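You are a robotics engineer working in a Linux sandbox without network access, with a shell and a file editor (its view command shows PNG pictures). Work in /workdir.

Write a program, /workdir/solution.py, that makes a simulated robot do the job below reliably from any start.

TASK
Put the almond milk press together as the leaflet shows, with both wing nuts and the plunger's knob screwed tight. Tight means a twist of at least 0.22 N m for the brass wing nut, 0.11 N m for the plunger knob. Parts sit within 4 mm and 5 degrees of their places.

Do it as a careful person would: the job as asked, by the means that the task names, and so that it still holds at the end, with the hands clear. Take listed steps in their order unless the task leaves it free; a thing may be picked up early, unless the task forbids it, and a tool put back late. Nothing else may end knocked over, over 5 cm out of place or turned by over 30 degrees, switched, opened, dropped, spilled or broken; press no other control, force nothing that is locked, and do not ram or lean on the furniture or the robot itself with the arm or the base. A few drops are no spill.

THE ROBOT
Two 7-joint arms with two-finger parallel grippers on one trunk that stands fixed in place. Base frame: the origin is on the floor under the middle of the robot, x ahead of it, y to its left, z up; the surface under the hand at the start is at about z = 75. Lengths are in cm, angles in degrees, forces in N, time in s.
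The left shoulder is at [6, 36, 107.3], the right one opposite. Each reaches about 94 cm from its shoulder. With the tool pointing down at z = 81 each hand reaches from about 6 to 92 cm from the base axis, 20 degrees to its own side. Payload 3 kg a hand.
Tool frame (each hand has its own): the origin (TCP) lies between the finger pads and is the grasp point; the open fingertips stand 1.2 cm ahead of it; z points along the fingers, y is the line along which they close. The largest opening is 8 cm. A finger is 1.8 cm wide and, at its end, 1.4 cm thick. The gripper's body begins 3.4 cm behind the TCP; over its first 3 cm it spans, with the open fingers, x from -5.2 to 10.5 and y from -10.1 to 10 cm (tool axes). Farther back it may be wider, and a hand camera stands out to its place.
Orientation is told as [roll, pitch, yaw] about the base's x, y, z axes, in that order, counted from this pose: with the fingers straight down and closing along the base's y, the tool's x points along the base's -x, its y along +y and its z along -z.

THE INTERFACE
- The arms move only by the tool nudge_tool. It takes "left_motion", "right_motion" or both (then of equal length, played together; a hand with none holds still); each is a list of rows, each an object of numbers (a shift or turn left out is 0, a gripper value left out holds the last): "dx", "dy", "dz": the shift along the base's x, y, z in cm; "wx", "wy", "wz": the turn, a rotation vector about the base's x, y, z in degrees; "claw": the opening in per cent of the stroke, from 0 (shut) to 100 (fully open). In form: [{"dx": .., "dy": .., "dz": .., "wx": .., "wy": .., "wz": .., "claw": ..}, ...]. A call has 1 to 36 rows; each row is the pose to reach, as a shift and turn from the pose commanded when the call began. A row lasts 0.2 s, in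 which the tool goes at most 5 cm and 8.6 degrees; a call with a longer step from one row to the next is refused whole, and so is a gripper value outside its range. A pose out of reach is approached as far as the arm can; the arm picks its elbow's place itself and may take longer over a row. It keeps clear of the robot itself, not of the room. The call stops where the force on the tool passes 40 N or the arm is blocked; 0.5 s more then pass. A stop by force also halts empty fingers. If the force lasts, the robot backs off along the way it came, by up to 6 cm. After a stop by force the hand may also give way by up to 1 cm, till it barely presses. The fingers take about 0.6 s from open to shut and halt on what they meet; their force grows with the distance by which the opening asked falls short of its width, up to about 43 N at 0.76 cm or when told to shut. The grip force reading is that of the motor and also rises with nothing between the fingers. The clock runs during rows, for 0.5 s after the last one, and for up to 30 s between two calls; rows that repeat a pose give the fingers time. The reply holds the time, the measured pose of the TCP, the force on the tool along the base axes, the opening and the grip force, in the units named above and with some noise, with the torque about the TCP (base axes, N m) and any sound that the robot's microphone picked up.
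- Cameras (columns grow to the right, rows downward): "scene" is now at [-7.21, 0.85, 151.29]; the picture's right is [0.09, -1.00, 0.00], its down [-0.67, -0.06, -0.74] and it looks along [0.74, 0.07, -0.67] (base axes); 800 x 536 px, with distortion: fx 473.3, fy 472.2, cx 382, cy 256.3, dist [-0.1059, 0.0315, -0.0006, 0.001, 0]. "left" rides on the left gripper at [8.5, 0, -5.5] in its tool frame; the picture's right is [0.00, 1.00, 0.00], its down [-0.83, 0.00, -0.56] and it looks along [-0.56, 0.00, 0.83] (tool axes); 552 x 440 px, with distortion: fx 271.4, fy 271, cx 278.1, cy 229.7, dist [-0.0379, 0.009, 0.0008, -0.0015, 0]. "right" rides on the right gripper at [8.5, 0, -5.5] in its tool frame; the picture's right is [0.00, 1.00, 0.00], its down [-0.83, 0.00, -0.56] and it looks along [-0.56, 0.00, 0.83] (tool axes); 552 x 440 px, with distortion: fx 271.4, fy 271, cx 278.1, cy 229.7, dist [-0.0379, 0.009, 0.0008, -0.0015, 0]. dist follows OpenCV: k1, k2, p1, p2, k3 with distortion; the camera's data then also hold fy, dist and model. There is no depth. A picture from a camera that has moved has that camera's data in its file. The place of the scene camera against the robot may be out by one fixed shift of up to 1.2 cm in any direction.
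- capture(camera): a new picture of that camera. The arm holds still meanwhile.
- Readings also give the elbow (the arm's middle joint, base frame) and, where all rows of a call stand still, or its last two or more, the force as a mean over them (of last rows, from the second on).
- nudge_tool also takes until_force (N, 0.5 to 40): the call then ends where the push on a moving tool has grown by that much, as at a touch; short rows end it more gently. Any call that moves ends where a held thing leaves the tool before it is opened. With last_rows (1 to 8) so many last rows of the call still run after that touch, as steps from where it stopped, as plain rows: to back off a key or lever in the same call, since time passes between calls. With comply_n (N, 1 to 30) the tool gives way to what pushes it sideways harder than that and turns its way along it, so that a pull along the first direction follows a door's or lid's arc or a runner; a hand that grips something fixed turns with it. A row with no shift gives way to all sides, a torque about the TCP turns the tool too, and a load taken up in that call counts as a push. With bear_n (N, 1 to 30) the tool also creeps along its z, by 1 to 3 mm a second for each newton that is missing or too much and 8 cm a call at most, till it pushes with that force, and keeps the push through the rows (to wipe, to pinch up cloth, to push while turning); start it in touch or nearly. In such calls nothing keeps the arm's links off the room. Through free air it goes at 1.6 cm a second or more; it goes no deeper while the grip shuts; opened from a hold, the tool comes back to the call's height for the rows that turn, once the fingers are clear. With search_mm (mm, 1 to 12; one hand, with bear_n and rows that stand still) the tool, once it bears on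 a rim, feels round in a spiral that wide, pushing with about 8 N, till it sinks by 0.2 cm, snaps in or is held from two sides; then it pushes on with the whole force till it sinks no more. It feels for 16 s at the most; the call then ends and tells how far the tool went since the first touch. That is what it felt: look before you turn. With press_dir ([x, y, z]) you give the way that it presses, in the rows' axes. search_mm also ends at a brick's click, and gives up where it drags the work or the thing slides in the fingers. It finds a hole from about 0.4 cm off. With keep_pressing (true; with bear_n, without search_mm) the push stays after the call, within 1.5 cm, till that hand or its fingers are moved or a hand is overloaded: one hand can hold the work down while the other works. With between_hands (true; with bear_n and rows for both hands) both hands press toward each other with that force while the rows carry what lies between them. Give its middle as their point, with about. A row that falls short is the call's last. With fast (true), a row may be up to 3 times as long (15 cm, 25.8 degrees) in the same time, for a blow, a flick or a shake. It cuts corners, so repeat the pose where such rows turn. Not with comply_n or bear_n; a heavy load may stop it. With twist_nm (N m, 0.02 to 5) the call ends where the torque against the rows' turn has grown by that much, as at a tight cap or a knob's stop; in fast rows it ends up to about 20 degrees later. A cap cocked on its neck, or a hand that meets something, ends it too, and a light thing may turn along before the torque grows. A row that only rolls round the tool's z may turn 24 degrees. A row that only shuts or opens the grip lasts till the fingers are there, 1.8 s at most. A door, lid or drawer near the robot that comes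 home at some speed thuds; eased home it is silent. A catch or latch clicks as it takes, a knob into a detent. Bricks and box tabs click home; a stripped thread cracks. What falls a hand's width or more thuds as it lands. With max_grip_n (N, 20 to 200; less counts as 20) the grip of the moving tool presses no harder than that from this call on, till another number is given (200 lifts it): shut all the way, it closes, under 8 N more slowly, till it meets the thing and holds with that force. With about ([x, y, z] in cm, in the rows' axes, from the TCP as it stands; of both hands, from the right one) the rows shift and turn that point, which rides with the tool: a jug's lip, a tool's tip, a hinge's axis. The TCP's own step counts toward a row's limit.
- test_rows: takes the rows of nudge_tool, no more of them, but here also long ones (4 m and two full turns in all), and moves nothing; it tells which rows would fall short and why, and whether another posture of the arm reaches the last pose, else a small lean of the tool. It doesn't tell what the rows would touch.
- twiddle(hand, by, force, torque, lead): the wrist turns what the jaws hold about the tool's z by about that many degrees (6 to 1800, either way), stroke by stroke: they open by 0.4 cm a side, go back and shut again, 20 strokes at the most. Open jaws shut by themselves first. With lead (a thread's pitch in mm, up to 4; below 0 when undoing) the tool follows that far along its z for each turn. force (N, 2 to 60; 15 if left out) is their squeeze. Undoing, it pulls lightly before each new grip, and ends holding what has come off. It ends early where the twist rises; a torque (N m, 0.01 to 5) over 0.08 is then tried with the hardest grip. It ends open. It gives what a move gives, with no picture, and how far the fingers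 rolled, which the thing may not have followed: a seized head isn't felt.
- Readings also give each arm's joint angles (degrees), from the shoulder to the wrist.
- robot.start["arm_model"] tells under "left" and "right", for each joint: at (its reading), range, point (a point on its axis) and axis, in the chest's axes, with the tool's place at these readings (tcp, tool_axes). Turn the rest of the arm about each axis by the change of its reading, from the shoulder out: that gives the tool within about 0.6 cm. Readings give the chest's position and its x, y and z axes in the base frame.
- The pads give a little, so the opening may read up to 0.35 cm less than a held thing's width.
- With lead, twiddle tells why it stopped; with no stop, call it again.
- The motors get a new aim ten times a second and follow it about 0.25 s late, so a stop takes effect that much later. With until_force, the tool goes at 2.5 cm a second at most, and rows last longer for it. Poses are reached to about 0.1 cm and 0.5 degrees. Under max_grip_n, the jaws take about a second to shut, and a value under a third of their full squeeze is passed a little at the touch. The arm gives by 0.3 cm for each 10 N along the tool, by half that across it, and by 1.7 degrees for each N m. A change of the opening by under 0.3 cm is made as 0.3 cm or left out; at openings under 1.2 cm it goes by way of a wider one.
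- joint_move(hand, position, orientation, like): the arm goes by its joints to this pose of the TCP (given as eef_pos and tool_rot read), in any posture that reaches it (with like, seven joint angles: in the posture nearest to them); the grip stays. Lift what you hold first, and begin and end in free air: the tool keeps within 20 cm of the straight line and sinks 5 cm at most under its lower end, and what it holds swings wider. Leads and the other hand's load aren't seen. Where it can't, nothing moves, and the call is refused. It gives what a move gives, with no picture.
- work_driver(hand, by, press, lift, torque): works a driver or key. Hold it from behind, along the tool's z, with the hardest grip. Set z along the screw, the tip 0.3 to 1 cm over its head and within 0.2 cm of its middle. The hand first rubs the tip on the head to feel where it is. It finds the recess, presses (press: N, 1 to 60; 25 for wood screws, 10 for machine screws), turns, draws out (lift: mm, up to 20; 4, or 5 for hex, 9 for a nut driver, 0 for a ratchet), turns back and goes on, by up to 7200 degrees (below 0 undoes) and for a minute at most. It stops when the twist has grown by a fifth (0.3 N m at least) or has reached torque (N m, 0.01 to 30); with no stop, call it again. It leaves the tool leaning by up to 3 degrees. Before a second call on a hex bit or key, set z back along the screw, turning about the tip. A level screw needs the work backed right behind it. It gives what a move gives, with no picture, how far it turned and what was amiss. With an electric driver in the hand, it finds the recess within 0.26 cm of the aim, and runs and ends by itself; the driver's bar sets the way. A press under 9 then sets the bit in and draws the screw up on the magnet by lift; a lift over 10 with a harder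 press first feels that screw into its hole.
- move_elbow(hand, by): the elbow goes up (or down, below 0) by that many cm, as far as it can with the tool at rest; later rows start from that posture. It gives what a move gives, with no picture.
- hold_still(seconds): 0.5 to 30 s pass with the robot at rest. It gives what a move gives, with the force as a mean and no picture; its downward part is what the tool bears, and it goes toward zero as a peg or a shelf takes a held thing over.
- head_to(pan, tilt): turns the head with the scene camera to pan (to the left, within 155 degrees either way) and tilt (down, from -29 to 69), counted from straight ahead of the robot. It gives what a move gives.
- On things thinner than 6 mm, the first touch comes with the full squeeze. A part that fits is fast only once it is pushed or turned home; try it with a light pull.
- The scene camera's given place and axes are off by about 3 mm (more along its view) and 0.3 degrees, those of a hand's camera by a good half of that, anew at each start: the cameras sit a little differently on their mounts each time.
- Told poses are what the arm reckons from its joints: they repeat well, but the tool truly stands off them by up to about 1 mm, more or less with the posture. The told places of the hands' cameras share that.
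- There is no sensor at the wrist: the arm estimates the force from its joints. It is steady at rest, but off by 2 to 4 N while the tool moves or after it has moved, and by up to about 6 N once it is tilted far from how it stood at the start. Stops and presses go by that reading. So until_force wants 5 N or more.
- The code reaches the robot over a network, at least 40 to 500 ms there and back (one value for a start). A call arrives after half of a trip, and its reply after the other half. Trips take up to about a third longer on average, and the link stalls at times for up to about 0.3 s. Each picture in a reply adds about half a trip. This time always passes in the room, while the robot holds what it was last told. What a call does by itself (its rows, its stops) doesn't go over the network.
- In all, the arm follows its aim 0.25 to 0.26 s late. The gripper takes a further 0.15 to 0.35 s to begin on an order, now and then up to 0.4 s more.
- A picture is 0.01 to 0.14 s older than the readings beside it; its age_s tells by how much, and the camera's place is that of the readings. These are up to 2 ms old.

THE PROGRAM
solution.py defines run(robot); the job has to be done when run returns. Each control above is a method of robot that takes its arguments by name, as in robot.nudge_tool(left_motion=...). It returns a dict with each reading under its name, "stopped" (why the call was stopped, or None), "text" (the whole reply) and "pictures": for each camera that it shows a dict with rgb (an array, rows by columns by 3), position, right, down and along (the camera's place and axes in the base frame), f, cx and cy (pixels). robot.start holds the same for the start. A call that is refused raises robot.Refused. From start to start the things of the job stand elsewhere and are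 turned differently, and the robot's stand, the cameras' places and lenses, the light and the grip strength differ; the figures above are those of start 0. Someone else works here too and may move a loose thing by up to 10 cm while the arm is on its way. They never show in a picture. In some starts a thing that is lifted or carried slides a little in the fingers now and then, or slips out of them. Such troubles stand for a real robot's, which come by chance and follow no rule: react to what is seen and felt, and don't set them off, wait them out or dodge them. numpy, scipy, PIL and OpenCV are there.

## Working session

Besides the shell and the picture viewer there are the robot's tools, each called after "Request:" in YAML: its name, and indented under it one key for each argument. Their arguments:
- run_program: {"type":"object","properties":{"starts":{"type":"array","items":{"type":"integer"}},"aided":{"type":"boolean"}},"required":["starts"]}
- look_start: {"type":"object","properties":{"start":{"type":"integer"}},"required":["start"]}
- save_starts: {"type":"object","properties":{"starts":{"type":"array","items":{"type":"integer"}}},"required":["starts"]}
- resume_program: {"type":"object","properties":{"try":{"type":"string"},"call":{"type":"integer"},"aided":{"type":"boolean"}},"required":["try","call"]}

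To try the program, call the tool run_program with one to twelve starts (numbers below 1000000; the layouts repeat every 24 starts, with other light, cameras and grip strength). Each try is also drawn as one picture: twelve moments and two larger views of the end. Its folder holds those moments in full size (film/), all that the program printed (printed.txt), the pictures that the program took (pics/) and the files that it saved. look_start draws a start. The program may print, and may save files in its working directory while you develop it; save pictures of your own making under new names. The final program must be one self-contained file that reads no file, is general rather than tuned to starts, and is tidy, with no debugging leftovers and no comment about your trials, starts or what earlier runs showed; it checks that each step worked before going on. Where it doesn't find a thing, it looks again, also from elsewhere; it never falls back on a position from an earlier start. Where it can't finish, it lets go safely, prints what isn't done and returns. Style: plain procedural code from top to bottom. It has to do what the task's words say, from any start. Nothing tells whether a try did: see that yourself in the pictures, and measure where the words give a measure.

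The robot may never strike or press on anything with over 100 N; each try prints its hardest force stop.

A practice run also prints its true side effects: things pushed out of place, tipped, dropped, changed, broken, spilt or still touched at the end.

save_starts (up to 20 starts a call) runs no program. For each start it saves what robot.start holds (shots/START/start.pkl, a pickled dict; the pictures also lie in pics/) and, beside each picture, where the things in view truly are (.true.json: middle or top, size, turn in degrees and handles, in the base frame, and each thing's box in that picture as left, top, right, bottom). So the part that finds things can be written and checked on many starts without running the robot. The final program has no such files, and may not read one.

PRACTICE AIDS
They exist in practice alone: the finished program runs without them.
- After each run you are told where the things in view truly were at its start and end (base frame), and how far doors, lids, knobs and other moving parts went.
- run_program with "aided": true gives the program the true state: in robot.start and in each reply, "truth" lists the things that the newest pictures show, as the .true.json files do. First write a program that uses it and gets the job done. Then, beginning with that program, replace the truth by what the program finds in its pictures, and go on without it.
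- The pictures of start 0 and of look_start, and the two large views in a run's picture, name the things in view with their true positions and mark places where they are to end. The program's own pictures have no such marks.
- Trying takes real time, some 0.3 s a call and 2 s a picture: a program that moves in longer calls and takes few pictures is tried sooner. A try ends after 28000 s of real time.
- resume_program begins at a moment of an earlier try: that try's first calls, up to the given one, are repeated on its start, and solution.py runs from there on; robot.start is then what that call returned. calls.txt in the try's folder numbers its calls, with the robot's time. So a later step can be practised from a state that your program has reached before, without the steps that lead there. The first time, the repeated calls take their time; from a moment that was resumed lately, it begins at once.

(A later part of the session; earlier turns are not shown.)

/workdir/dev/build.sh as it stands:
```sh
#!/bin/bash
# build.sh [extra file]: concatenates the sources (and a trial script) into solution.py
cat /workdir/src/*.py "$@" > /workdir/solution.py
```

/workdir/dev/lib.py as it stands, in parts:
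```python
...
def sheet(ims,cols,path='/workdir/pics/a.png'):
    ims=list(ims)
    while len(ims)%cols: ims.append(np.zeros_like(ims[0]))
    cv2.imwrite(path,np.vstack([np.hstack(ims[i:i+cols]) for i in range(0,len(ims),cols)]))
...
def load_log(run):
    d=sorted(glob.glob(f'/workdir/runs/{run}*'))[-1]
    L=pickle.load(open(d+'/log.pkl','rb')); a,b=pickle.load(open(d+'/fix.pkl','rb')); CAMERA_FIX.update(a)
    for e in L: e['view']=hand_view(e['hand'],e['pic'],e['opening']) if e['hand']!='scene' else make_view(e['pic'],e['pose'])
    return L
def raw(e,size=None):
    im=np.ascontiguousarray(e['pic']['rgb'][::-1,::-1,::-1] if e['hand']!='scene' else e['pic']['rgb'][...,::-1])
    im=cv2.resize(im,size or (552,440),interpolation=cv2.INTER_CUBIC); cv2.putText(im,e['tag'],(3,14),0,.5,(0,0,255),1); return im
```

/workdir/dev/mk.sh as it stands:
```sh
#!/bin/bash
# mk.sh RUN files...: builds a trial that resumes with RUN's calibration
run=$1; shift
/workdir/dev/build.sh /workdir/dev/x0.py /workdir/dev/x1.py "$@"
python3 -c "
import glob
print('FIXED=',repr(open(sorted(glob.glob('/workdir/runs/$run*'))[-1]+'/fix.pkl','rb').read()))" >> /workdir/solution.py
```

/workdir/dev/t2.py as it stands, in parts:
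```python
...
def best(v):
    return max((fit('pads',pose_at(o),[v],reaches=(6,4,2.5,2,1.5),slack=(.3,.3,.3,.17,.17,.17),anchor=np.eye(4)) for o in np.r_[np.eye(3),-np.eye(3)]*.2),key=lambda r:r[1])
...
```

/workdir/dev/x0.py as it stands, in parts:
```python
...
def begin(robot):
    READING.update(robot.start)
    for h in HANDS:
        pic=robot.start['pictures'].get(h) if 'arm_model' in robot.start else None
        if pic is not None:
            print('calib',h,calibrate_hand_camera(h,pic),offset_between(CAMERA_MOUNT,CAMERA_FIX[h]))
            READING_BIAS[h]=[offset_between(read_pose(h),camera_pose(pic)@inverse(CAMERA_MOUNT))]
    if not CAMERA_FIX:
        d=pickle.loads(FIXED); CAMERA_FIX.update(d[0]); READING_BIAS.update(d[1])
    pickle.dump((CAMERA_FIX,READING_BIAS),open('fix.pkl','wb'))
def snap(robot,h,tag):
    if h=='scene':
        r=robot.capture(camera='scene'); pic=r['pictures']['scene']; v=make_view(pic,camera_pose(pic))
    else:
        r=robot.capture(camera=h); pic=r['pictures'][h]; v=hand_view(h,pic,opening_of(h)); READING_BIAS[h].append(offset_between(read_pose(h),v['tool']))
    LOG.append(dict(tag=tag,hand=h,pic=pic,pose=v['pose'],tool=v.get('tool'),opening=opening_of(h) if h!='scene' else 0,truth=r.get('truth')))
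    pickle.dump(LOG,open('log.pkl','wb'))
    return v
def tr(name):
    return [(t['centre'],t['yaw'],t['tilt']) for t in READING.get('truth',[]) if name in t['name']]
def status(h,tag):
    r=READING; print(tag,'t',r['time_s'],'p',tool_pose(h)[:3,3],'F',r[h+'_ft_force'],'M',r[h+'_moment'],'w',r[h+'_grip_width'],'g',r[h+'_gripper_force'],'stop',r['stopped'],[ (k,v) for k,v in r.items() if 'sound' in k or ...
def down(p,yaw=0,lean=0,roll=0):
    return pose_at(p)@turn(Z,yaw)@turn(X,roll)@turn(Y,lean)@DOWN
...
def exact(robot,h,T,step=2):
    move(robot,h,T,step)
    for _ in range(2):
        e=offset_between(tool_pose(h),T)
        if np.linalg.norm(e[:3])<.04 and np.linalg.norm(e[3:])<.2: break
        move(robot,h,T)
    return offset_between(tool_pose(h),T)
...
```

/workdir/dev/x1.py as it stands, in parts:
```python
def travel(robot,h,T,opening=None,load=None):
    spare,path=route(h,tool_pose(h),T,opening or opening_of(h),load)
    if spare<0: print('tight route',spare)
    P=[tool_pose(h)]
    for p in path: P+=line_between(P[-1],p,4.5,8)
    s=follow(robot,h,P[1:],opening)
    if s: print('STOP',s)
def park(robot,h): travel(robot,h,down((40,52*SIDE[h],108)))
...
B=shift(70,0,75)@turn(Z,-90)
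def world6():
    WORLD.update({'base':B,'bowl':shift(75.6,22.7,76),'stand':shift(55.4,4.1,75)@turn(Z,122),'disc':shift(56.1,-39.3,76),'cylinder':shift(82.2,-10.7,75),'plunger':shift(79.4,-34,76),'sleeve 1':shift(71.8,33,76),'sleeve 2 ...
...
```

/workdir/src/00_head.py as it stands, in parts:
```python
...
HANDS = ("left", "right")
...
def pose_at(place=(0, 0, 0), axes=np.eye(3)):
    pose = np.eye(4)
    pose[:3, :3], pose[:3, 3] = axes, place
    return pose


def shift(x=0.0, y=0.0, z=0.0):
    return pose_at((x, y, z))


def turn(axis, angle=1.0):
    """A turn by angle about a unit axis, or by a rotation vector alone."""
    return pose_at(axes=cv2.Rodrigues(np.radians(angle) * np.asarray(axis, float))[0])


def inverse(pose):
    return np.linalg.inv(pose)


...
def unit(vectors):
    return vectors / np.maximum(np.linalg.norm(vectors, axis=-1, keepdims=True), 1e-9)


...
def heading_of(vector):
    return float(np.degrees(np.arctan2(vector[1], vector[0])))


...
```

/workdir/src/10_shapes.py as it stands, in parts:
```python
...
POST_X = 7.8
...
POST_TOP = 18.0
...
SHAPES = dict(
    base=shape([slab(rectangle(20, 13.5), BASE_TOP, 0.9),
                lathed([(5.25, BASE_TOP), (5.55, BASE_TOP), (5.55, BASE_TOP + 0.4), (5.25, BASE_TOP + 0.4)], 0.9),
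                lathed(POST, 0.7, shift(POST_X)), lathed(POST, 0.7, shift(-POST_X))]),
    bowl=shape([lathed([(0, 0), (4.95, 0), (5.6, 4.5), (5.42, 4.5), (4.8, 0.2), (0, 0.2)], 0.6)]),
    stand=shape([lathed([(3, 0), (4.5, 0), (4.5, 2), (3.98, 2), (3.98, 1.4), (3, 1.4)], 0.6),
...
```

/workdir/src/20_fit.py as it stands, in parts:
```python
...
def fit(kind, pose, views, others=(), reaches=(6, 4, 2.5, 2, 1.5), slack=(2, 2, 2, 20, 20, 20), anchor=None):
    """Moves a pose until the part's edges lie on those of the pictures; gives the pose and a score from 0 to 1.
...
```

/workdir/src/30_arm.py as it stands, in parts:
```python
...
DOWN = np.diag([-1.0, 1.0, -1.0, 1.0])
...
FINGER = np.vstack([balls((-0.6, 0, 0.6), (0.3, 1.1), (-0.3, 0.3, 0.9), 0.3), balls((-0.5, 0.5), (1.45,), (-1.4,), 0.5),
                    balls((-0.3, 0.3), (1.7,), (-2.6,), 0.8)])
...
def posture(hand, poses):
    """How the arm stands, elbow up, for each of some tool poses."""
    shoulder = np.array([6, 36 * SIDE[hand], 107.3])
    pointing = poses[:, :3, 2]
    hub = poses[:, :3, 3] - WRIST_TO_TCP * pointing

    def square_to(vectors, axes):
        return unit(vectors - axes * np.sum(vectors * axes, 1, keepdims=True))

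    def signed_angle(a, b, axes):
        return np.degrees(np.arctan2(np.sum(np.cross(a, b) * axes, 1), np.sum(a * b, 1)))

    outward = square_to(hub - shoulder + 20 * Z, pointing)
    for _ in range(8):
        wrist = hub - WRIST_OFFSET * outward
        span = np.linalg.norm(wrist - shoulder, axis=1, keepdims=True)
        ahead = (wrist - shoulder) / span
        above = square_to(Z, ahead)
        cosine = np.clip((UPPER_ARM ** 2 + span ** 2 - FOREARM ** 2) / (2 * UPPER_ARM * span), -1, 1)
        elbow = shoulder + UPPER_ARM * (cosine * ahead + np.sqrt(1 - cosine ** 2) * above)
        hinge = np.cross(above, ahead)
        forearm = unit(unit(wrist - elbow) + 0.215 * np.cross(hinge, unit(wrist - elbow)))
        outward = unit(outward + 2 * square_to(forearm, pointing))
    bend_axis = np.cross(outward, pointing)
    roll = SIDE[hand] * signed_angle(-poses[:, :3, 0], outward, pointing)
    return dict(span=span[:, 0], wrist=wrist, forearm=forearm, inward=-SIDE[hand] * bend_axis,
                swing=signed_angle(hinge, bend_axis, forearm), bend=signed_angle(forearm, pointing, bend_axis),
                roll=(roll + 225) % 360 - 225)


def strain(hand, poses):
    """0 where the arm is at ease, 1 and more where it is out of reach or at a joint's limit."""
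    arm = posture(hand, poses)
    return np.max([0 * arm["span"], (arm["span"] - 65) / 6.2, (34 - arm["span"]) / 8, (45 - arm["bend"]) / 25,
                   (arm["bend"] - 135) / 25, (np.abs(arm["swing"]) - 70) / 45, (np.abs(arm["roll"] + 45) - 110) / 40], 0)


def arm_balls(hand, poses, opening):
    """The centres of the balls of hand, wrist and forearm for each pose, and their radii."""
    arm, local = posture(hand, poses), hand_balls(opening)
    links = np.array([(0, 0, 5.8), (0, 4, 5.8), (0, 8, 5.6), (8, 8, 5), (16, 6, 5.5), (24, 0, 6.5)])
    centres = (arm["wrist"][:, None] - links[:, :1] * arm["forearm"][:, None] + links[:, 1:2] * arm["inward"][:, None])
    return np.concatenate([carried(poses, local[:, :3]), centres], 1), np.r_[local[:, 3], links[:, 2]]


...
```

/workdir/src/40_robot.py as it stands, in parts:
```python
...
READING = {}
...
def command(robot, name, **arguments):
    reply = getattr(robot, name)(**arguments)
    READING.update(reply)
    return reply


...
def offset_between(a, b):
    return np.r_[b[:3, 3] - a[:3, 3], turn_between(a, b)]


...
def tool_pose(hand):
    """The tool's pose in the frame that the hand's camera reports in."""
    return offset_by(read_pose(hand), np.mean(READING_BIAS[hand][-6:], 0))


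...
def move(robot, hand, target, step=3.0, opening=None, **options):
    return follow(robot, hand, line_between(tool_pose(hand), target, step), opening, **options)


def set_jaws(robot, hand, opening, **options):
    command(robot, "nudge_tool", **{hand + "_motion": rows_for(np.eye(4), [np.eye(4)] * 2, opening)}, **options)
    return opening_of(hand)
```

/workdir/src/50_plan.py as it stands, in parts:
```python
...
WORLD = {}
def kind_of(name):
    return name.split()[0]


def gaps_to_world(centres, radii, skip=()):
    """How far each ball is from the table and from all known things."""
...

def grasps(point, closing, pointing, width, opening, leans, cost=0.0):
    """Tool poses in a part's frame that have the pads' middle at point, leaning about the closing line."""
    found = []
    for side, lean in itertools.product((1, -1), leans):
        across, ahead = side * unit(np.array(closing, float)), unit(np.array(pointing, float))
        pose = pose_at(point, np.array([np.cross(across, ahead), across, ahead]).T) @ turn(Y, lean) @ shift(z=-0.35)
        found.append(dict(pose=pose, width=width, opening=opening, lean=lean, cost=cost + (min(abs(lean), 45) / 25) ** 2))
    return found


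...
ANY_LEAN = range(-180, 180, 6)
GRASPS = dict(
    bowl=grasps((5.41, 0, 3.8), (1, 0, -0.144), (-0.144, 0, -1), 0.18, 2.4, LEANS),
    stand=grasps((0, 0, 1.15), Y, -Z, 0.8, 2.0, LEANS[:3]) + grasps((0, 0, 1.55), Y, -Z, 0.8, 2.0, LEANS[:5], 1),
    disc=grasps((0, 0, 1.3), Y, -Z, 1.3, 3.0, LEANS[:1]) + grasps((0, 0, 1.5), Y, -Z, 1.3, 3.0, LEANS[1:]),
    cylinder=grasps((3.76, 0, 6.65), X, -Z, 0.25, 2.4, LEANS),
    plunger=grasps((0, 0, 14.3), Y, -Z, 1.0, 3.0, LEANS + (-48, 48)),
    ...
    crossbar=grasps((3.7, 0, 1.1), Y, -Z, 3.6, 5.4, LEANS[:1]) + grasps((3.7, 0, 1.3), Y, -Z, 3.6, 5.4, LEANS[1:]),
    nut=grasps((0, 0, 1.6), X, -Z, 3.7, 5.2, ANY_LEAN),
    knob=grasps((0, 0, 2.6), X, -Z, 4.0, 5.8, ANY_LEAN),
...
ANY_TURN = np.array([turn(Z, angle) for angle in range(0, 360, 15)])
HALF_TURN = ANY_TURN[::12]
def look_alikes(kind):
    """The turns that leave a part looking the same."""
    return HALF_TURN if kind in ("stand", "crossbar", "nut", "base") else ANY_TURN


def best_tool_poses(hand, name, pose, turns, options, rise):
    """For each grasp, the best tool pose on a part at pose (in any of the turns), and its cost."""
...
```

View /workdir/pics/a.png

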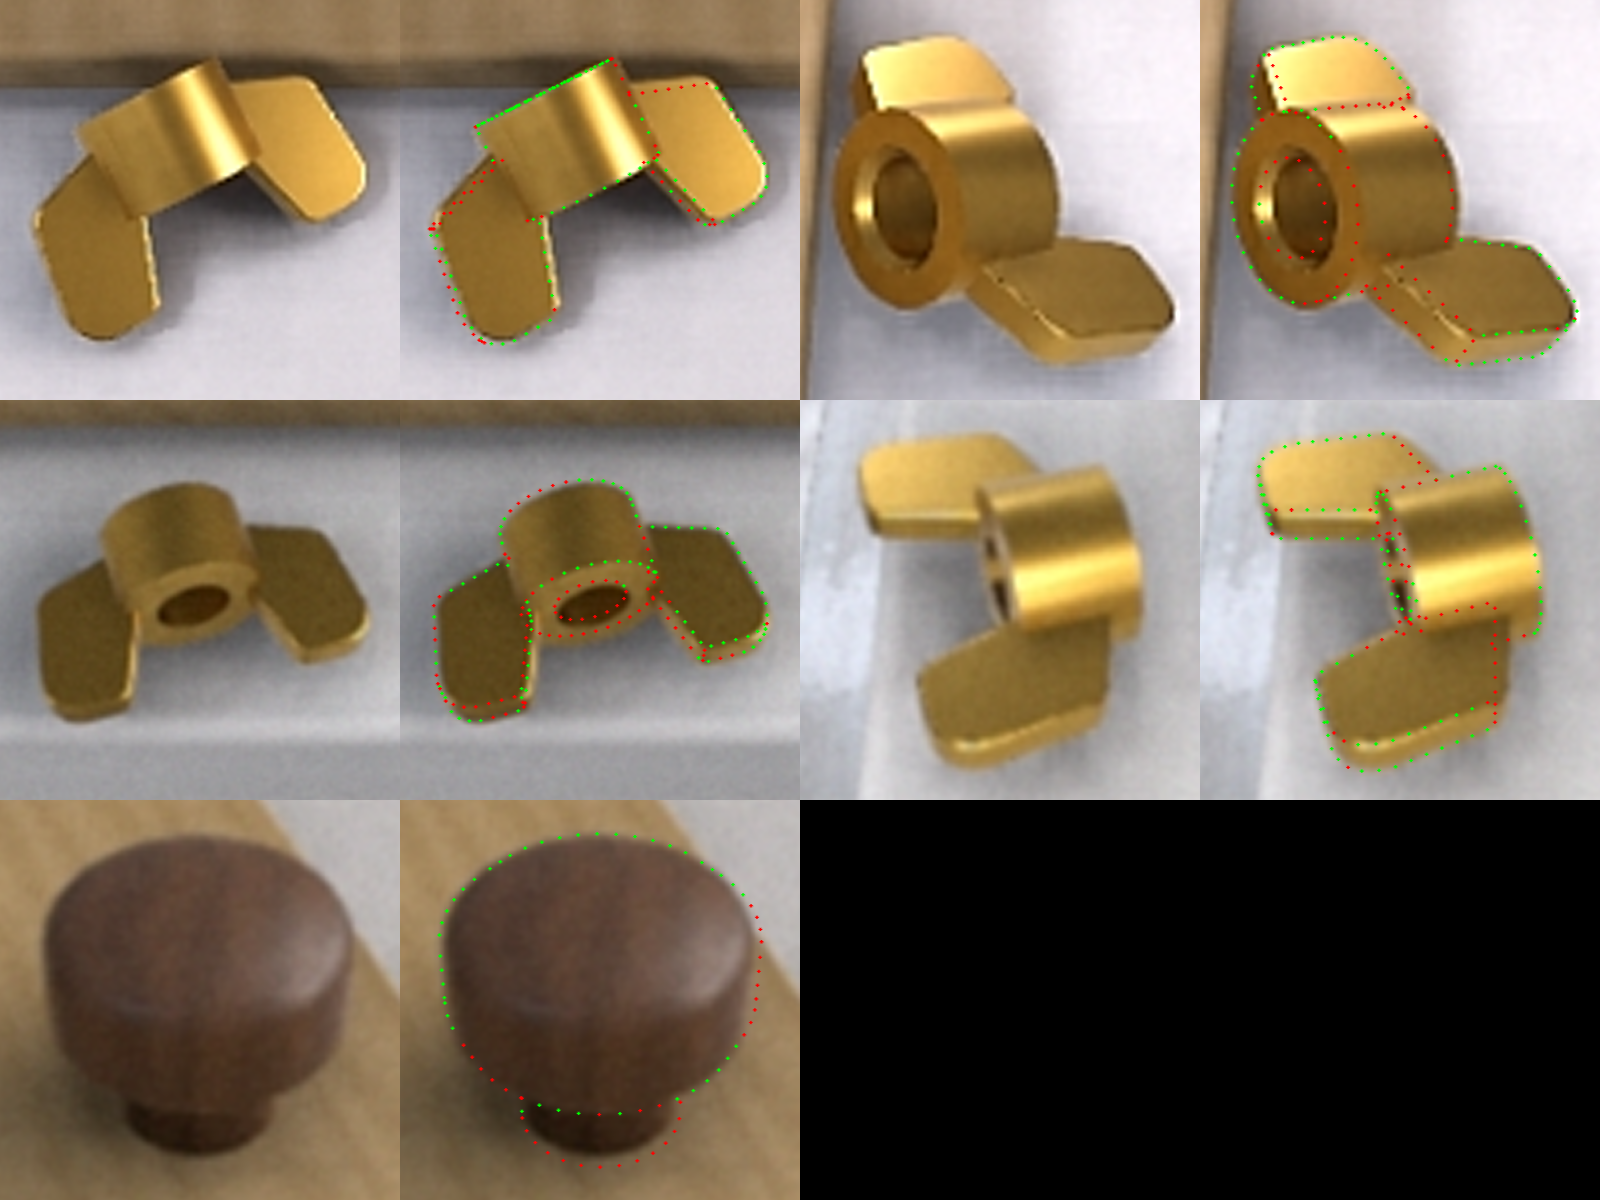

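```bash
cd /workdir && python3 - <<'E'
import pickle
d=pickle.load(open('shots/6/start.pkl','rb'))
print([j['range'] for j in d['arm_model']['right']['joints']] if 'joints' in d['arm_model']['right'] else d['arm_model']['right'])
import re
s=open('src/50_plan.py').read()
s=s.replace('''def grasps(point, closing, pointing, width, opening, leans, cost=0.0):
    """Tool poses in a part's frame that have the pads' middle at point, leaning about the closing line."""
    found = []
    for side, lean in itertools.product((1, -1), leans):
        across, ahead = side * unit(np.array(closing, float)), unit(np.array(pointing, float))
        pose = pose_at(point, np.array([np.cross(across, ahead), across, ahead]).T) @ turn(Y, lean) @ shift(z=-0.35)
        found.append(dict(pose=pose, width=width, opening=opening, lean=lean, cost=cost + (min(abs(lean), 45) / 25) ** 2))
''','''def grasps(point, closing, pointing, width, opening, leans, cost=0.0, depth=0.35):
    """Tool poses in a part's frame that have point between the pads, leaning about the closing line."""
    found = []
    for side, lean in itertools.product((1, -1), leans):
        across, ahead = side * unit(np.array(closing, float)), unit(np.array(pointing, float))
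        pose = pose_at(point, np.array([np.cross(across, ahead), across, ahead]).T) @ turn(Y, lean) @ shift(z=-depth)
        found.append(dict(pose=pose, width=width, opening=opening, lean=lean, cost=cost + (min(abs(lean), 45) / 25) ** 2))
''')
s=s.replace("nut=grasps((0, 0, 1.6), X, -Z, 3.7, 5.2, ANY_LEAN),","nut=grasps((0, 0, 1.5), X, -Z, 3.7, 5.2, ANY_LEAN, depth=0.6),")
open('src/50_plan.py','w').write(s)
E
cat >> dev/x1.py <<'E'
def still(h,n=1): return {h+'_motion':[dict(dx=0)]*n}
def built6():
    world6()
    WORLD.update({'bowl':B@shift(z=2.2),'stand':B@shift(z=2.6),'disc':B@shift(z=3.8),'cylinder':B@shift(z=4),'plunger':B@shift(z=4),'sleeve 1':B@shift(-POST_X,0,2.2),'sleeve 2':B@shift(POST_X,0,2.2),'crossbar':B@shift(z=15)})
    WORLD['nut 1']=pose_at((52.8,38.8,75.7))@turn(Z,-58)@turn(X,122)@pose_at(-SHAPES['nut']['middle'])
    WORLD['nut 2']=pose_at((51.3,-22.9,75.8))@turn(Z,-74)@turn(X,90)@pose_at(-SHAPES['nut']['middle'])
def plan(name,goal,rise,turns=ANY_TURN,hands=HANDS,opts=None):
    k=kind_of(name); opts=opts or GRASPS[k]; best=(np.inf,)
    for h in hands:
        a,ca=best_tool_poses(h,name,WORLD[name],look_alikes(k),opts,5)
        b,cb=best_tool_poses(h,name,goal,turns,opts,rise)
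        c=ca+cb+[g['cost'] for g in opts]; i=c.argmin()
        if c[i]<best[0]: best=(c[i],h,opts[i],a[i],b[i])
    c,h,g,a,b=best; print('==',name,h,'cost',c,'lean',g['lean'],a[:3,2],b[:3,2],{k:v for k,v in posture(h,np.array([a,b])).items() if k in('span','swing','bend','roll')})
    return best
E
cat > dev/x2.py <<'E'
def run(robot):
    begin(robot); built6()
    park(robot,'left')
    name='nut 2'; goal=B@shift(POST_X,0,POST_TOP)
    opts=[g for g in GRASPS['nut'] if abs(g['lean'])==78]
    c,h,g,a,b=plan(name,goal,2,hands=['right'],opts=opts)
    travel(robot,h,shift(z=5)@a,g['opening']); v=snap(robot,h,name+' pre')
    p,sc=fit('nut',WORLD[name],[v],slack=(1,1,.05,5,5,20)); print('fit',sc,offset_between(WORLD[name],p))
    a=p@inverse(WORLD[name])@a; WORLD[name]=p
    print('err',exact(robot,h,a)); snap(robot,h,name+' at'); set_jaws(robot,h,0); status(h,name+' gripped')
    move(robot,h,shift(z=4)@a,1); status(h,name+' lifted'); v=snap(robot,h,name+' held')
    exp=v['tool']@inverse(g['pose']); p,sc=fit('nut',exp,[v],slack=(.3,.3,.3,10,10,10)); print('held fit',sc,offset_between(exp,p))
    held=inverse(v['tool'])@p; b=b@inverse(g['pose'])@inverse(held)
    travel(robot,h,shift(z=2)@b,None,(name,held))
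    print('err',exact(robot,h,shift(z=2)@b)); v=snap(robot,h,name+' hover'); status(h,name+' hover'); print(READING[h+'_joint angles'])
    print('err',exact(robot,h,shift(z=.5)@b)); v=snap(robot,h,name+' hover2')
    move(robot,h,shift(z=-1.6)@b,.15,until_force=6); status(h,name+' down'); print('   short by',tool_pose(h)[2,3]-b[2,3])
    snap(robot,h,name+' down'); print(tr('nut'))
    set_jaws(robot,h,g['opening']); status(h,'open'); snap(robot,h,name+' open'); move(robot,h,shift(z=4)@tool_pose(h),1.5); snap(robot,h,name+' placed'); print(tr('nut'))
E
dev/mk.sh 008 dev/x2.py; cat runs/009_start6/calls.txt | tail -3
cd dev; python3 - <<'E'
from lib import *
exec(open('x0.py').read()); exec(open('x1.py').read()); built6()
for l in (60,66,78,90):
  plan('nut 2',B@shift(POST_X,0,POST_TOP),2,hands=['right'],opts=[g for g in GRASPS['nut'] if abs(g['lean'])==l])
E
```

```text
{'at': [7.36, -10.28, 5.09, 139.12, 1.24, 51.12, 11.59], 'range': [[-164.0, 164.0], [-99.0, 99.0], [-164.0, 164.0], [6.0, 174.0], [-164.0, 164.0], [-33.0, 179.0], [-209.0, 119.0]], 'point': [[6.0, -36.0, 0.0], [6.0, -36.0, 0.0], [0.41, -36.72, 31.09], [8.33, -34.96, 32.56], [42.65, -27.73, 14.88], [42.65, -27.73, 14.88], [51.27, -25.95, 4.18]], 'axis': [[0.0, 0.0, 1.0], [-0.128, 0.9918, 0.0], [-0.177, -0.0228, 0.984], [-0.214, 0.9767, -0.0158], [0.7625, 0.1569, -0.6277], [-0.2008, 0.9796, 0.001], [-0.0002, 0.001, -1.0]], 'slides': [False, False, False, False, False, False, False], 'tcp': [51.27, -25.94, -5.82], 'tool_axes': [[-1.0, 0.0001, 0.0002], [0.0001, 1.0, 0.001], [-0.0002, 0.001, -1.0]]}
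152 234.8 s nudge_tool
153 236.2 s nudge_tool
154 236.3 s captureTraceback (most recent call last):
  File "<stdin>", line 4, in <module>
  File "<string>", line 61, in plan
ValueError: not enough values to unpack (expected 5, got 1)
```

```bash
cd /workdir/dev; sed -i "s/    c,h,g,a,b=best; print('==',name,h,'cost',c,'lean',g\['lean'\],a\[:3,2\]/    if len(best)==1: print('no plan'); return None\n&/" x1.py; python3 - <<'E'
from lib import *
exec(open('x0.py').read()); exec(open('x1.py').read()); built6()
for l in (42,48,54,60,66,78,90):
  plan('nut 2',B@shift(POST_X,0,POST_TOP),2,hands=['right'],opts=[g for g in GRASPS['nut'] if abs(g['lean'])==l])
opts=[g for g in GRASPS['nut'] if abs(g['lean']) in (60,90)]
print(best_tool_poses('right','nut 2',WORLD['nut 2'],HALF_TURN,opts,5)[1], best_tool_poses('right','nut 2',B@shift(POST_X,0,POST_TOP),ANY_TURN,opts,2)[1])
E
```

```text
no plan
no plan
no plan
no plan
no plan
no plan
no plan
[inf inf inf inf inf inf inf inf] [0.34 0.08 0.08 0.34 0.34 0.08 0.08 0.34]
```

```bash
cd /workdir/dev; python3 - <<'E'
from lib import *
exec(open('x0.py').read()); exec(open('x1.py').read()); built6()
opts=[g for g in GRASPS['nut'] if abs(g['lean']) in (90,)]
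for g in opts:
    T=WORLD['nut 2']@g['pose']; c,r=arm_balls('right',T[None],5.2); gp=gaps_to_world(c,r)[0]
    print(T[:3,3],T[:3,2],T[:3,0],strain('right',T[None]),gp[:2*len(FINGER)].min(),gp[2*len(FINGER):].min(),gp.argmin())
print(WORLD['nut 1'],WORLD['nut 2'])
E
```

```text
[ 50.87 -23.02  76.4 ] [-0.  0. -1.] [0.96 0.28 0.  ] [1.25] 0.1999999999999858 3.251946620959347 2
[ 50.87 -23.02  75.2 ] [0. 0. 1.] [-0.96 -0.28  0.  ] [2.44] -3.1999999999999913 -31.499999999999996 122
[ 50.87 -23.02  75.2 ] [0. 0. 1.] [ 0.96  0.28 -0.  ] [2.44] -3.1999999999999913 -31.499999999999996 122
[ 50.87 -23.02  76.4 ] [-0.  0. -1.] [-0.96 -0.28  0.  ] [1.25] 0.1999999999999858 3.251946620959347 2
[[ 0.53 -0.45 -0.72 53.56]
 [-0.85 -0.28 -0.45 39.27]
 [ 0.    0.85 -0.53 76.26]
 [ 0.    0.    0.    1.  ]] [[  0.28   0.    -0.96  52.31]
 [ -0.96   0.    -0.28 -22.61]
 [  0.     1.     0.    75.8 ]
 [  0.     0.     0.     1.  ]]
```

```bash
cd /workdir; python3 - <<'E'
s=open('src/30_arm.py').read()
s=s.replace('''        outward = unit(outward + 2 * square_to(forearm, pointing))
''','''        # With the wrist nearly straight the elbow gives way, and the wrist keeps to the arm's plane.
        across = forearm - pointing * np.sum(forearm * pointing, 1, keepdims=True)
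        straight = np.maximum(0.45 - np.linalg.norm(across, axis=1, keepdims=True), 0)
        outward = unit(outward + 2 * unit(across + 2 * straight * np.cross(pointing, hinge)))
''')
s=s.replace('(45 - arm["bend"]) / 25','(30 - arm["bend"]) / 35')
open('src/30_arm.py','w').write(s)
E
cd dev; python3 - <<'E'
from lib import *
exec(open('x0.py').read()); exec(open('x1.py').read()); built6()
P=np.array([down((x,-23,76.4)) for x in (35,40,45,50,55,60,70,80)]+[down((50,-23,76.4),0,l) for l in (-10,-20,-30,10,20)]+[down((50,-23,76.4),0,0,l) for l in (-10,-20,-30,10,20)])
a=posture('right',P); print(np.c_[a['span'],a['swing'],a['bend'],a['roll'],strain('right',P)])
for l in (42,48,54,60,66,78,90):
  plan('nut 2',B@shift(POST_X,0,POST_TOP),2,hands=['right'],opts=[g for g in GRASPS['nut'] if abs(g['lean'])==l])
E
```

```text
[[ 25.14  -0.    -1.93  24.15   1.11]
 [ 29.42  -0.     3.07  20.92   0.77]
 [ 33.88   0.     7.95  18.43   0.63]
 [ 38.46  -0.    12.81  16.46   0.49]
 [ 43.12   0.    17.77  14.86   0.35]
 [ 47.84   0.    22.92  13.54   0.2 ]
 [ 57.42   0.    34.4   11.48   0.  ]
 [ 67.11  -0.    49.97   9.96   0.34]
 [ 35.83  -3.89  -2.27  20.78   0.92]
 [ 40.05 -30.1   -4.51  36.48   0.99]
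 [ 42.19 -50.48  -2.42  61.85   0.93]
 [ 41.68   6.    27.65  10.67   0.07]
 [ 45.27   7.73  41.93   8.59   0.  ]
 [ 39.77 -19.22  20.09  34.91   0.28]
 [ 42.1  -38.87  31.03  54.67   0.  ]
 [ 44.08 -43.79  41.79  61.37   0.  ]
 [ 37.93  17.03  11.49  -0.33   0.53]
 [ 38.97  48.26  19.62 -29.33   0.3 ]]
no plan
no plan
no plan
no plan
no plan
no plan
== nut 2 right cost 4.0172602915475455 lean 90 [-0.  0. -1.] [-0.26  0.97 -0.  ] {'span': array([39.25, 63.96]), 'swing': array([ 0.  , 83.43]), 'bend': array([13.66, 97.04]), 'roll': array([ 0.13, 46.75])}
```

```bash
cd /workdir; sed -i "s/abs(g\['lean'\])==78/abs(g['lean'])==90/" dev/x2.py; dev/mk.sh 008 dev/x2.py
```

```text
(no output)
```

Request:
resume_program:
  try: "009_start6"
  call: 153
  aided: true

```text
start 6: the program ran to its end; ended at 271 s after 26 calls; force stops 0; side effects: none; picture: runs/010_start6/film.png
truly, at the start (base frame, cm): press base middle [70.0, 0.0, 84.0], turned -90.0 degrees; milk bowl middle [75.6, 22.7, 78.2], turned -90.0 degrees; white sieve stand middle [55.4, 4.1, 76.0], turned 122.0 degrees; sieve disc middle [56.1, -39.3, 76.8], turned 148.0 degrees; perforated cylinder middle [82.2, -10.7, 78.7], turned -5.0 degrees; plunger middle [79.4, -34.0, 84.4], turned -44.0 degrees; walnut crossbar middle [68.8, 40.5, 76.8], turned 0.0 degrees; black spacer sleeve middle [71.8, 33.0, 82.4], turned -90.0 degrees; black spacer sleeve middle [68.3, -30.0, 82.4], turned -90.0 degrees; plunger knob middle [68.5, -39.7, 77.8], turned 23.0 degrees; brass wing nut middle [52.8, 38.8, 75.7], turned -58.0 degrees; brass wing nut middle [51.3, -22.9, 75.8], turned -74.0 degrees; drying board middle [68.8, 29.5, 76.5], turned -90.0 degrees; drying board middle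 [68.8, -29.5, 76.5], turned -90.0 degrees; lid middle [98.5, 27.5, 84.9], turned -75.0 degrees; press leaflet middle [99.1, -0.5, 88.3], turned -89.0 degrees
truly, at the end (base frame, cm): press base middle [70.0, 0.0, 84.0], turned -90.0 degrees; milk bowl middle [70.1, 0.0, 79.4], turned -120.0 degrees; white sieve stand middle [70.1, 0.1, 78.6], turned 60.0 degrees; sieve disc middle [70.1, 0.0, 79.6], turned -87.0 degrees; perforated cylinder middle [70.0, 0.1, 82.7], turned -36.0 degrees; plunger middle [70.1, 0.0, 87.4], turned -74.0 degrees; walnut crossbar middle [70.1, 0.1, 90.8], turned -90.0 degrees; black spacer sleeve middle [70.1, 7.8, 83.6], turned -179.0 degrees; black spacer sleeve middle [70.0, -7.8, 83.6], turned -120.0 degrees; plunger knob middle [68.5, -39.7, 77.8], turned 23.0 degrees; brass wing nut middle [52.8, 38.8, 75.7], turned -58.0 degrees; brass wing nut middle [70.1, -7.8, 93.4], turned -165.0 degrees; drying board middle [68.8, -29.5, 76.5], turned -90.0 degrees; press leaflet middle [99.1, -0.5, 88.3], turned -89.0 degrees; drying board middle [68.8, 29.5, 76.5], turned -90.0 degrees; small dish middle [98.5, -34.5, 76.3], turned -90.0 degrees
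== nut 2 right cost 4.0172602915475455 lean 90 [-0.  0. -1.] [-0.26  0.97 -0.  ] {'span': array([39.25, 63.96]), 'swing': array([ 0.  , 83.43]), 'bend': array([13.66, 97.04]), 'roll': array([ 0.13, 46.75])}
fit 0.5490987525661409 [-0.05  0.01 -0.04 -1.    1.35 -0.02]
err [-0.03 -0.   -0.01  0.05  0.01  0.09]
nut 2 gripped t 252.2 p [ 50.86 -23.01  76.4 ] F [1.9, -1.3, -0.7] M [0.0, 0.21, -0.01] w 3.59 g 35.4 stop None []
nut 2 lifted t 253.8 p [ 50.77 -23.05  80.4 ] F [1.5, -0.9, -1.7] M [0.08, 0.09, -0.05] w 3.59 g 34.6 stop None []
held fit 0.3804561277210824 [-0.03  0.01  0.06  1.51 -2.07  0.9 ]
err [ 0.08  0.01  0.04 -0.05  0.05  0.06]
nut 2 hover t 263.4 p [70.09 -8.38 96.42] F [1.1, -0.6, -0.9] M [-0.22, 0.36, 0.09] w 3.59 g 35.0 stop None []
[16.2, 52.0, -15.8, 80.9, 94.7, 107.0, 48.8]
err [ 0.03 -0.01  0.01  0.02  0.13  0.17]
nut 2 down t 268.5 p [70.15 -8.42 93.83] F [1.7, -0.8, -0.5] M [-0.03, 0.19, 0.29] w 3.59 g 35.0 stop stopped in row 9 (right hand): the force on the tool changed by as much as was asked; the commanded pose now lies on the row's line, as far along as the tool got []
   short by -0.6234492084960692
[([70.1, 0.1, 90.8], -90.0, 0), ([52.8, 38.8, 75.7], -58.0, 122), ([70.1, -7.8, 93.4], -165.0, 0)]
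open t 269.8 p [70.17 -8.3  93.83] F [0.5, -1.4, -0.9] M [-0.04, 0.22, 0.14] w 5.19 g 0.0 stop None []
[([70.1, 0.1, 90.8], -90.0, 0), ([52.8, 38.8, 75.7], -58.0, 122), ([70.1, -7.8, 93.4], -165.0, 0)]
```

```bash
cd /workdir/dev; tail -3 ../runs/010_start6/calls.txt; python3 - <<'E'
from lib import *
L=load_log('010'); sheet([raw(e) for e in L[1:]][:2]+[raw(e) for e in L[3:]][1:],3)
E
```

```text
177 269.9 s capture
178 271.1 s nudge_tool
179 271.2 s capture
```

View /workdir/pics/a.png

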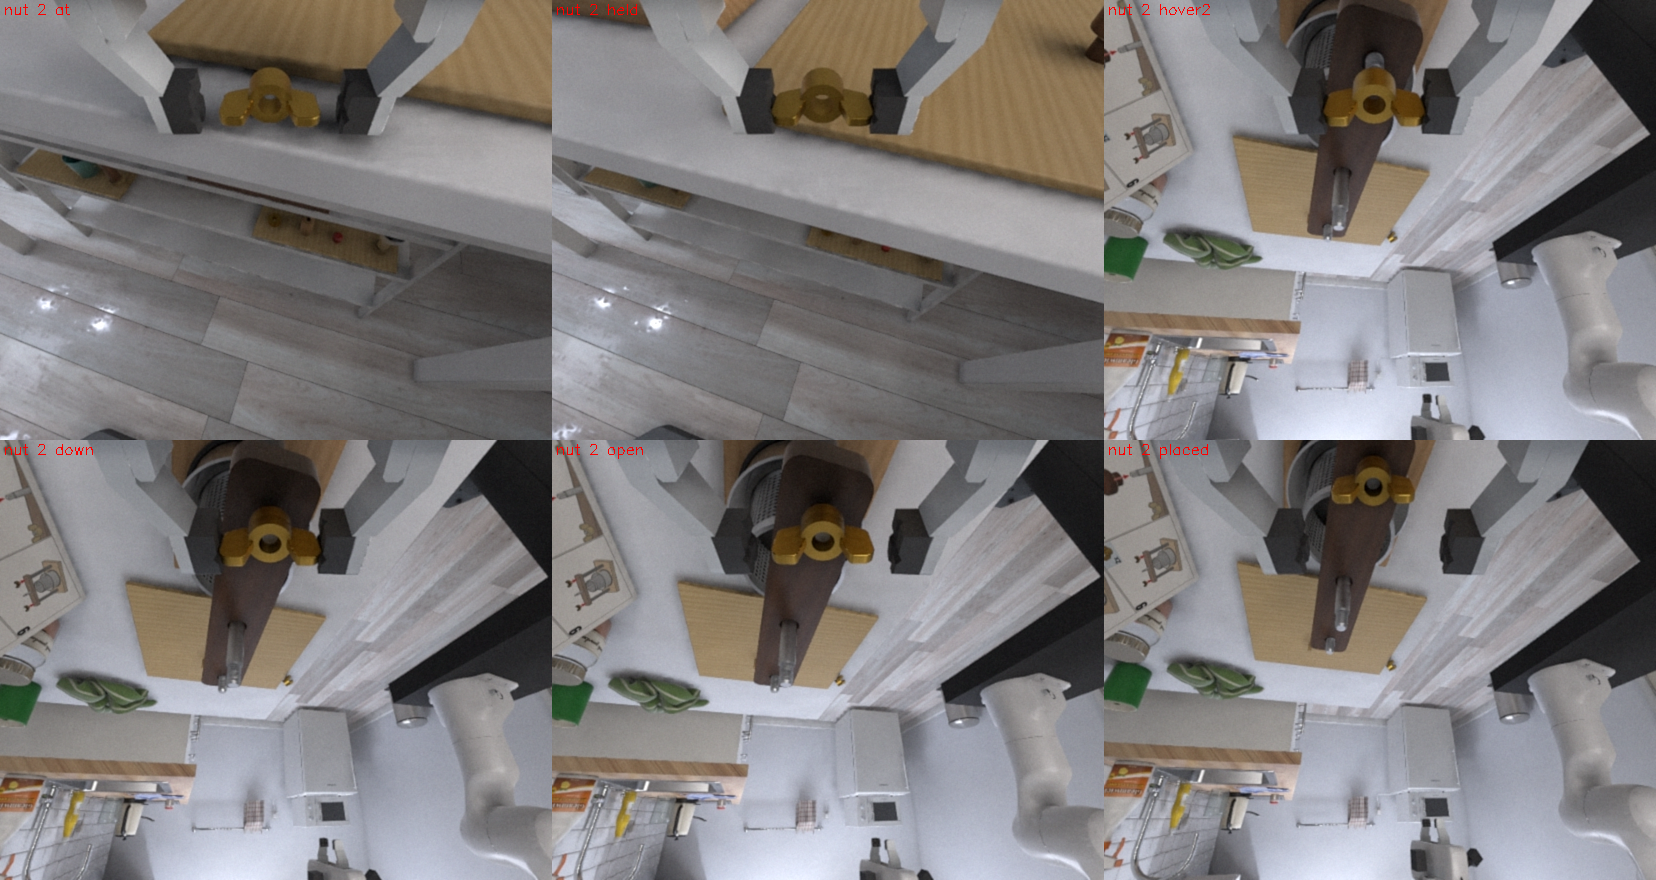

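```bash
cd /workdir; cat >> dev/x1.py <<'E'
def extra(): print('   |',' / '.join(l for l in READING['text'].split('\n') if not any(l.startswith(k) for k in ('left_','right_','time_s','chest','head pan')))[:600])
E
cat > dev/x2.py <<'E'
def run(robot):
    begin(robot); built6(); h='right'; name='nut 2'
    WORLD[name]=shift(70.1,-7.8,92.35)@turn(Z,-165)
    T=WORLD[name]@shift(z=1.9)@turn(Z,180)@DOWN
    print(posture(h,T[None]))
    travel(robot,h,shift(z=4)@T,5.2); v=snap(robot,h,'pre')
    p,sc=fit('nut',WORLD[name],[v],slack=(.3,.3,.3,3,3,20)); print('fit',sc,offset_between(WORLD[name],p))
    T=shift(p[0,3],p[1,3],T[2,3])@turn(Z,heading_of(p[:3,0])+180)@DOWN
    print('err',exact(robot,h,T)); v=snap(robot,h,'at'); p,sc=fit('nut',p,[v],slack=(.3,.3,.3,3,3,20)); print('fit',sc,p[:3,3])
    set_jaws(robot,h,0,max_grip_n=20); status(h,'grip'); extra()
    for i in range(4):
        command(robot,'twiddle',hand=h,by=720,force=15,torque=.35,lead=1.25); status(h,'twiddle'); extra(); print(READING[h+'_joint angles'])
        snap(robot,h,'tw'); print(tr('nut'),tr('base'))
E
dev/mk.sh 008 dev/x2.py
```

```text
(no output)
```

Request:
resume_program:
  try: "010_start6"
  call: 178
  aided: true

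```text
start 6: the program ran to its end; ended at 550 s after 15 calls; force stops 0; side effects: none; picture: runs/011_start6/film.png
truly, at the start (base frame, cm): press base middle [70.0, 0.0, 84.0], turned -90.0 degrees; milk bowl middle [75.6, 22.7, 78.2], turned -90.0 degrees; white sieve stand middle [55.4, 4.1, 76.0], turned 122.0 degrees; sieve disc middle [56.1, -39.3, 76.8], turned 148.0 degrees; perforated cylinder middle [82.2, -10.7, 78.7], turned -5.0 degrees; plunger middle [79.4, -34.0, 84.4], turned -44.0 degrees; walnut crossbar middle [68.8, 40.5, 76.8], turned 0.0 degrees; black spacer sleeve middle [71.8, 33.0, 82.4], turned -90.0 degrees; black spacer sleeve middle [68.3, -30.0, 82.4], turned -90.0 degrees; plunger knob middle [68.5, -39.7, 77.8], turned 23.0 degrees; brass wing nut middle [52.8, 38.8, 75.7], turned -58.0 degrees; brass wing nut middle [51.3, -22.9, 75.8], turned -74.0 degrees; drying board middle [68.8, 29.5, 76.5], turned -90.0 degrees; drying board middle [68.8, -29.5, 76.5], turned -90.0 degrees; lid middle [98.5, 27.5, 84.9], turned -75.0 degrees; press leaflet middle [99.1, -0.5, 88.3], turned -89.0 degrees
truly, at the end (base frame, cm): press base middle [69.9, 0.0, 84.0], turned -89.0 degrees; milk bowl middle [69.9, 0.0, 79.4], turned -119.0 degrees; white sieve stand middle [70.0, 0.1, 78.6], turned 61.0 degrees; perforated cylinder middle [69.9, 0.1, 82.7], turned -35.0 degrees; plunger middle [69.9, 0.1, 87.4], turned -73.0 degrees; walnut crossbar middle [70.0, 0.1, 90.8], turned -89.0 degrees; black spacer sleeve middle [69.9, 7.8, 83.6], turned -179.0 degrees; black spacer sleeve middle [70.0, -7.7, 83.6], turned -119.0 degrees; plunger knob middle [68.5, -39.7, 77.8], turned 23.0 degrees; brass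 wing nut middle [52.8, 38.8, 75.7], turned -58.0 degrees; brass wing nut middle [70.0, -7.8, 92.6], turned 164.0 degrees; drying board middle [68.8, -29.5, 76.5], turned -90.0 degrees; press leaflet middle [99.1, -0.5, 88.3], turned -89.0 degrees; drying board middle [68.8, 29.5, 76.5], turned -90.0 degrees; small dish middle [98.5, -34.5, 76.3], turned -90.0 degrees
{'span': array([61.7]), 'wrist': array([[ 62.05, -11.34, 114.95]]), 'forearm': array([[ 0.77,  0.34, -0.54]]), 'inward': array([[-0.4 ,  0.92,  0.  ]]), 'swing': array([0.]), 'bend': array([57.08]), 'roll': array([8.75])}
fit 0.6160597068644594 [-0.29 -0.04  0.03 -0.33  0.62  0.17]
err [ 0.04 -0.01 -0.01 -0.26  0.18  0.13]
fit 0.555386920417828 [69.73 -7.88 92.47]
grip t 282.1 p [69.83 -7.85 94.32] F [1.5, -0.9, -0.3] M [0.06, 0.19, -0.01] w 1.58 g 20.0 stop None []
   | right joints allow a turn about the tool's z of: [140.0, -220.0]
twiddle t 343.1 p [69.96 -7.82 93.94] F [1.5, -1.1, -2.0] M [-0.09, 0.19, -0.01] w 4.58 g 0.0 stop None []
   | fingers rolled: 720.0 / strokes: 6
[28.9, 34.4, -6.3, 88.9, 4.2, 57.1, 6.0]
[([70.1, 0.1, 90.8], -90.0, 0), ([52.8, 38.8, 75.7], -58.0, 122), ([70.0, -7.8, 93.2], -137.0, 0)] [([70.0, 0.0, 84.0], -90.0, 0)]
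twiddle t 404.7 p [69.93 -7.84 93.67] F [0.1, -1.5, -1.8] M [0.03, -0.13, 0.04] w 4.58 g 0.1 stop None []
   | fingers rolled: 720.0 / strokes: 6
[21.7, 34.6, 2.7, 88.8, -2.3, 57.2, 10.6]
[([70.1, 0.1, 90.8], -90.0, 0), ([52.8, 38.8, 75.7], -58.0, 122), ([70.0, -7.8, 92.9], -15.0, 0)] [([70.0, 0.0, 84.0], -90.0, 0)]
twiddle t 465.2 p [69.97 -7.83 93.41] F [0.3, -0.8, -1.6] M [-0.02, 0.17, 0.05] w 4.6 g 0.1 stop None []
   | fingers rolled: 720.0 / strokes: 6
[19.9, 35.2, 5.1, 88.1, -4.3, 57.9, 12.0]
[([70.1, 0.0, 90.8], -90.0, 0), ([52.8, 38.8, 75.7], -58.0, 122), ([70.1, -7.8, 92.8], -163.0, 0)] [([70.0, 0.0, 84.0], -90.0, 0)]
twiddle t 549.5 p [70.02 -7.78 93.08] F [2.0, -0.8, -1.4] M [0.03, 0.25, -0.06] w 4.6 g 0.1 stop the twist at the wrist rose to the torque asked for []
   | fingers rolled: 591.0 / strokes: 8 / stopped: the twist at the wrist rose to the torque asked for
[3.5, 38.2, 25.7, 87.8, -18.8, 59.2, -97.8]
[([70.0, 0.1, 90.8], -89.0, 0), ([52.8, 38.8, 75.7], -58.0, 122), ([70.0, -7.8, 92.6], 164.0, 0)] [([69.9, 0.0, 84.0], -89.0, 0)]
```

```bash
cd /workdir; cat $(ls -d runs/* | tail -1)/printed.txt | cut -c1-700
```

```text
{'span': array([61.7]), 'wrist': array([[ 62.05, -11.34, 114.95]]), 'forearm': array([[ 0.77,  0.34, -0.54]]), 'inward': array([[-0.4 ,  0.92,  0.  ]]), 'swing': array([0.]), 'bend': array([57.08]), 'roll': array([8.75])}
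fit 0.6160597068644594 [-0.29 -0.04  0.03 -0.33  0.62  0.17]
err [ 0.04 -0.01 -0.01 -0.26  0.18  0.13]
fit 0.555386920417828 [69.73 -7.88 92.47]
grip t 282.1 p [69.83 -7.85 94.32] F [1.5, -0.9, -0.3] M [0.06, 0.19, -0.01] w 1.58 g 20.0 stop None []
   | right joints allow a turn about the tool's z of: [140.0, -220.0]
twiddle t 343.1 p [69.96 -7.82 93.94] F [1.5, -1.1, -2.0] M [-0.09, 0.19, -0.01] w 4.58 g 0.0 stop None []
   | fingers rolled: 720.0 / strokes: 6
[28.9, 34.4, -6.3, 88.9, 4.2, 57.1, 6.0]
[([70.1, 0.1, 90.8], -90.0, 0), ([52.8, 38.8, 75.7], -58.0, 122), ([70.0, -7.8, 93.2], -137.0, 0)] [([70.0, 0.0, 84.0], -90.0, 0)]
twiddle t 404.7 p [69.93 -7.84 93.67] F [0.1, -1.5, -1.8] M [0.03, -0.13, 0.04] w 4.58 g 0.1 stop None []
   | fingers rolled: 720.0 / strokes: 6
[21.7, 34.6, 2.7, 88.8, -2.3, 57.2, 10.6]
[([70.1, 0.1, 90.8], -90.0, 0), ([52.8, 38.8, 75.7], -58.0, 122), ([70.0, -7.8, 92.9], -15.0, 0)] [([70.0, 0.0, 84.0], -90.0, 0)]
twiddle t 465.2 p [69.97 -7.83 93.41] F [0.3, -0.8, -1.6] M [-0.02, 0.17, 0.05] w 4.6 g 0.1 stop None []
   | fingers rolled: 720.0 / strokes: 6
[19.9, 35.2, 5.1, 88.1, -4.3, 57.9, 12.0]
[([70.1, 0.0, 90.8], -90.0, 0), ([52.8, 38.8, 75.7], -58.0, 122), ([70.1, -7.8, 92.8], -163.0, 0)] [([70.0, 0.0, 84.0], -90.0, 0)]
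twiddle t 549.5 p [70.02 -7.78 93.08] F [2.0, -0.8, -1.4] M [0.03, 0.25, -0.06] w 4.6 g 0.1 stop the twist at the wrist rose to the torque asked for []
   | fingers rolled: 591.0 / strokes: 8 / stopped: the twist at the wrist rose to the torque asked for
[3.5, 38.2, 25.7, 87.8, -18.8, 59.2, -97.8]
[([70.0, 0.1, 90.8], -89.0, 0), ([52.8, 38.8, 75.7], -58.0, 122), ([70.0, -7.8, 92.6], 164.0, 0)] [([69.9, 0.0, 84.0], -89.0, 0)]
```

```bash
cd /workdir; cat > dev/x2.py <<'E'
def roll_rows(angle,n,dz=0,claw=None):
    return [dict(wz=angle*(i+1)/n,dz=dz*(i+1)/n,**({} if claw is None else dict(claw=claw))) for i in range(n)]
def brief(h,tag):
    r=READING; print(tag,'t',r['time_s'],tool_pose(h)[:3,3],'yaw %.1f'%heading_of(tool_pose(h)[:3,1]),'F',r[h+'_ft_force'],'Mz',r[h+'_moment'][2],'w',r[h+'_grip_width'],'g',r[h+'_gripper_force'],(r['stopped'] or '')[:70],[l for l in r['text'].split('\n') if 'sound' in l or 'hear' in l or 'crack' in l])
def run(robot):
    begin(robot); built6(); h='right'; name='nut 2'; M=h+'_motion'
    WORLD[name]=shift(70.1,-7.8,92.35)@turn(Z,-165)
    T=shift(70.03,-7.8,94.25)@turn(Z,105)@DOWN
    travel(robot,h,shift(z=4)@T,5.2); v=snap(robot,h,'pre')
    print('err',exact(robot,h,T)); v=snap(robot,h,'at')
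    set_jaws(robot,h,0); brief(h,'grip'); extra()
    for i in range(11):
        command(robot,'nudge_tool',**{M:roll_rows(-180,8,-.0625)},twist_nm=.25); brief(h,'fwd%d'%i)
        if READING['stopped']: break
        command(robot,'nudge_tool',**{M:[dict(claw=62)]+roll_rows(180,8)+[dict(wz=180),dict(wz=180,claw=0)]}); brief(h,'  back')
        if i%3==0: snap(robot,h,'s%d'%i); print(tr('nut')[-1],tr('base'))
    snap(robot,h,'near'); print(tr('nut')[-1],tr('base'))
    for i in range(18):
        command(robot,'nudge_tool',**{M:roll_rows(-10,2,-.0035)}); brief(h,'step%d'%i)
        if abs(READING[h+'_moment'][2])>.2 or i%6==5: snap(robot,h,'s'); print(tr('nut')[-1],tr('base'))
E
dev/mk.sh 008 dev/x2.py
```

```text
(no output)
```

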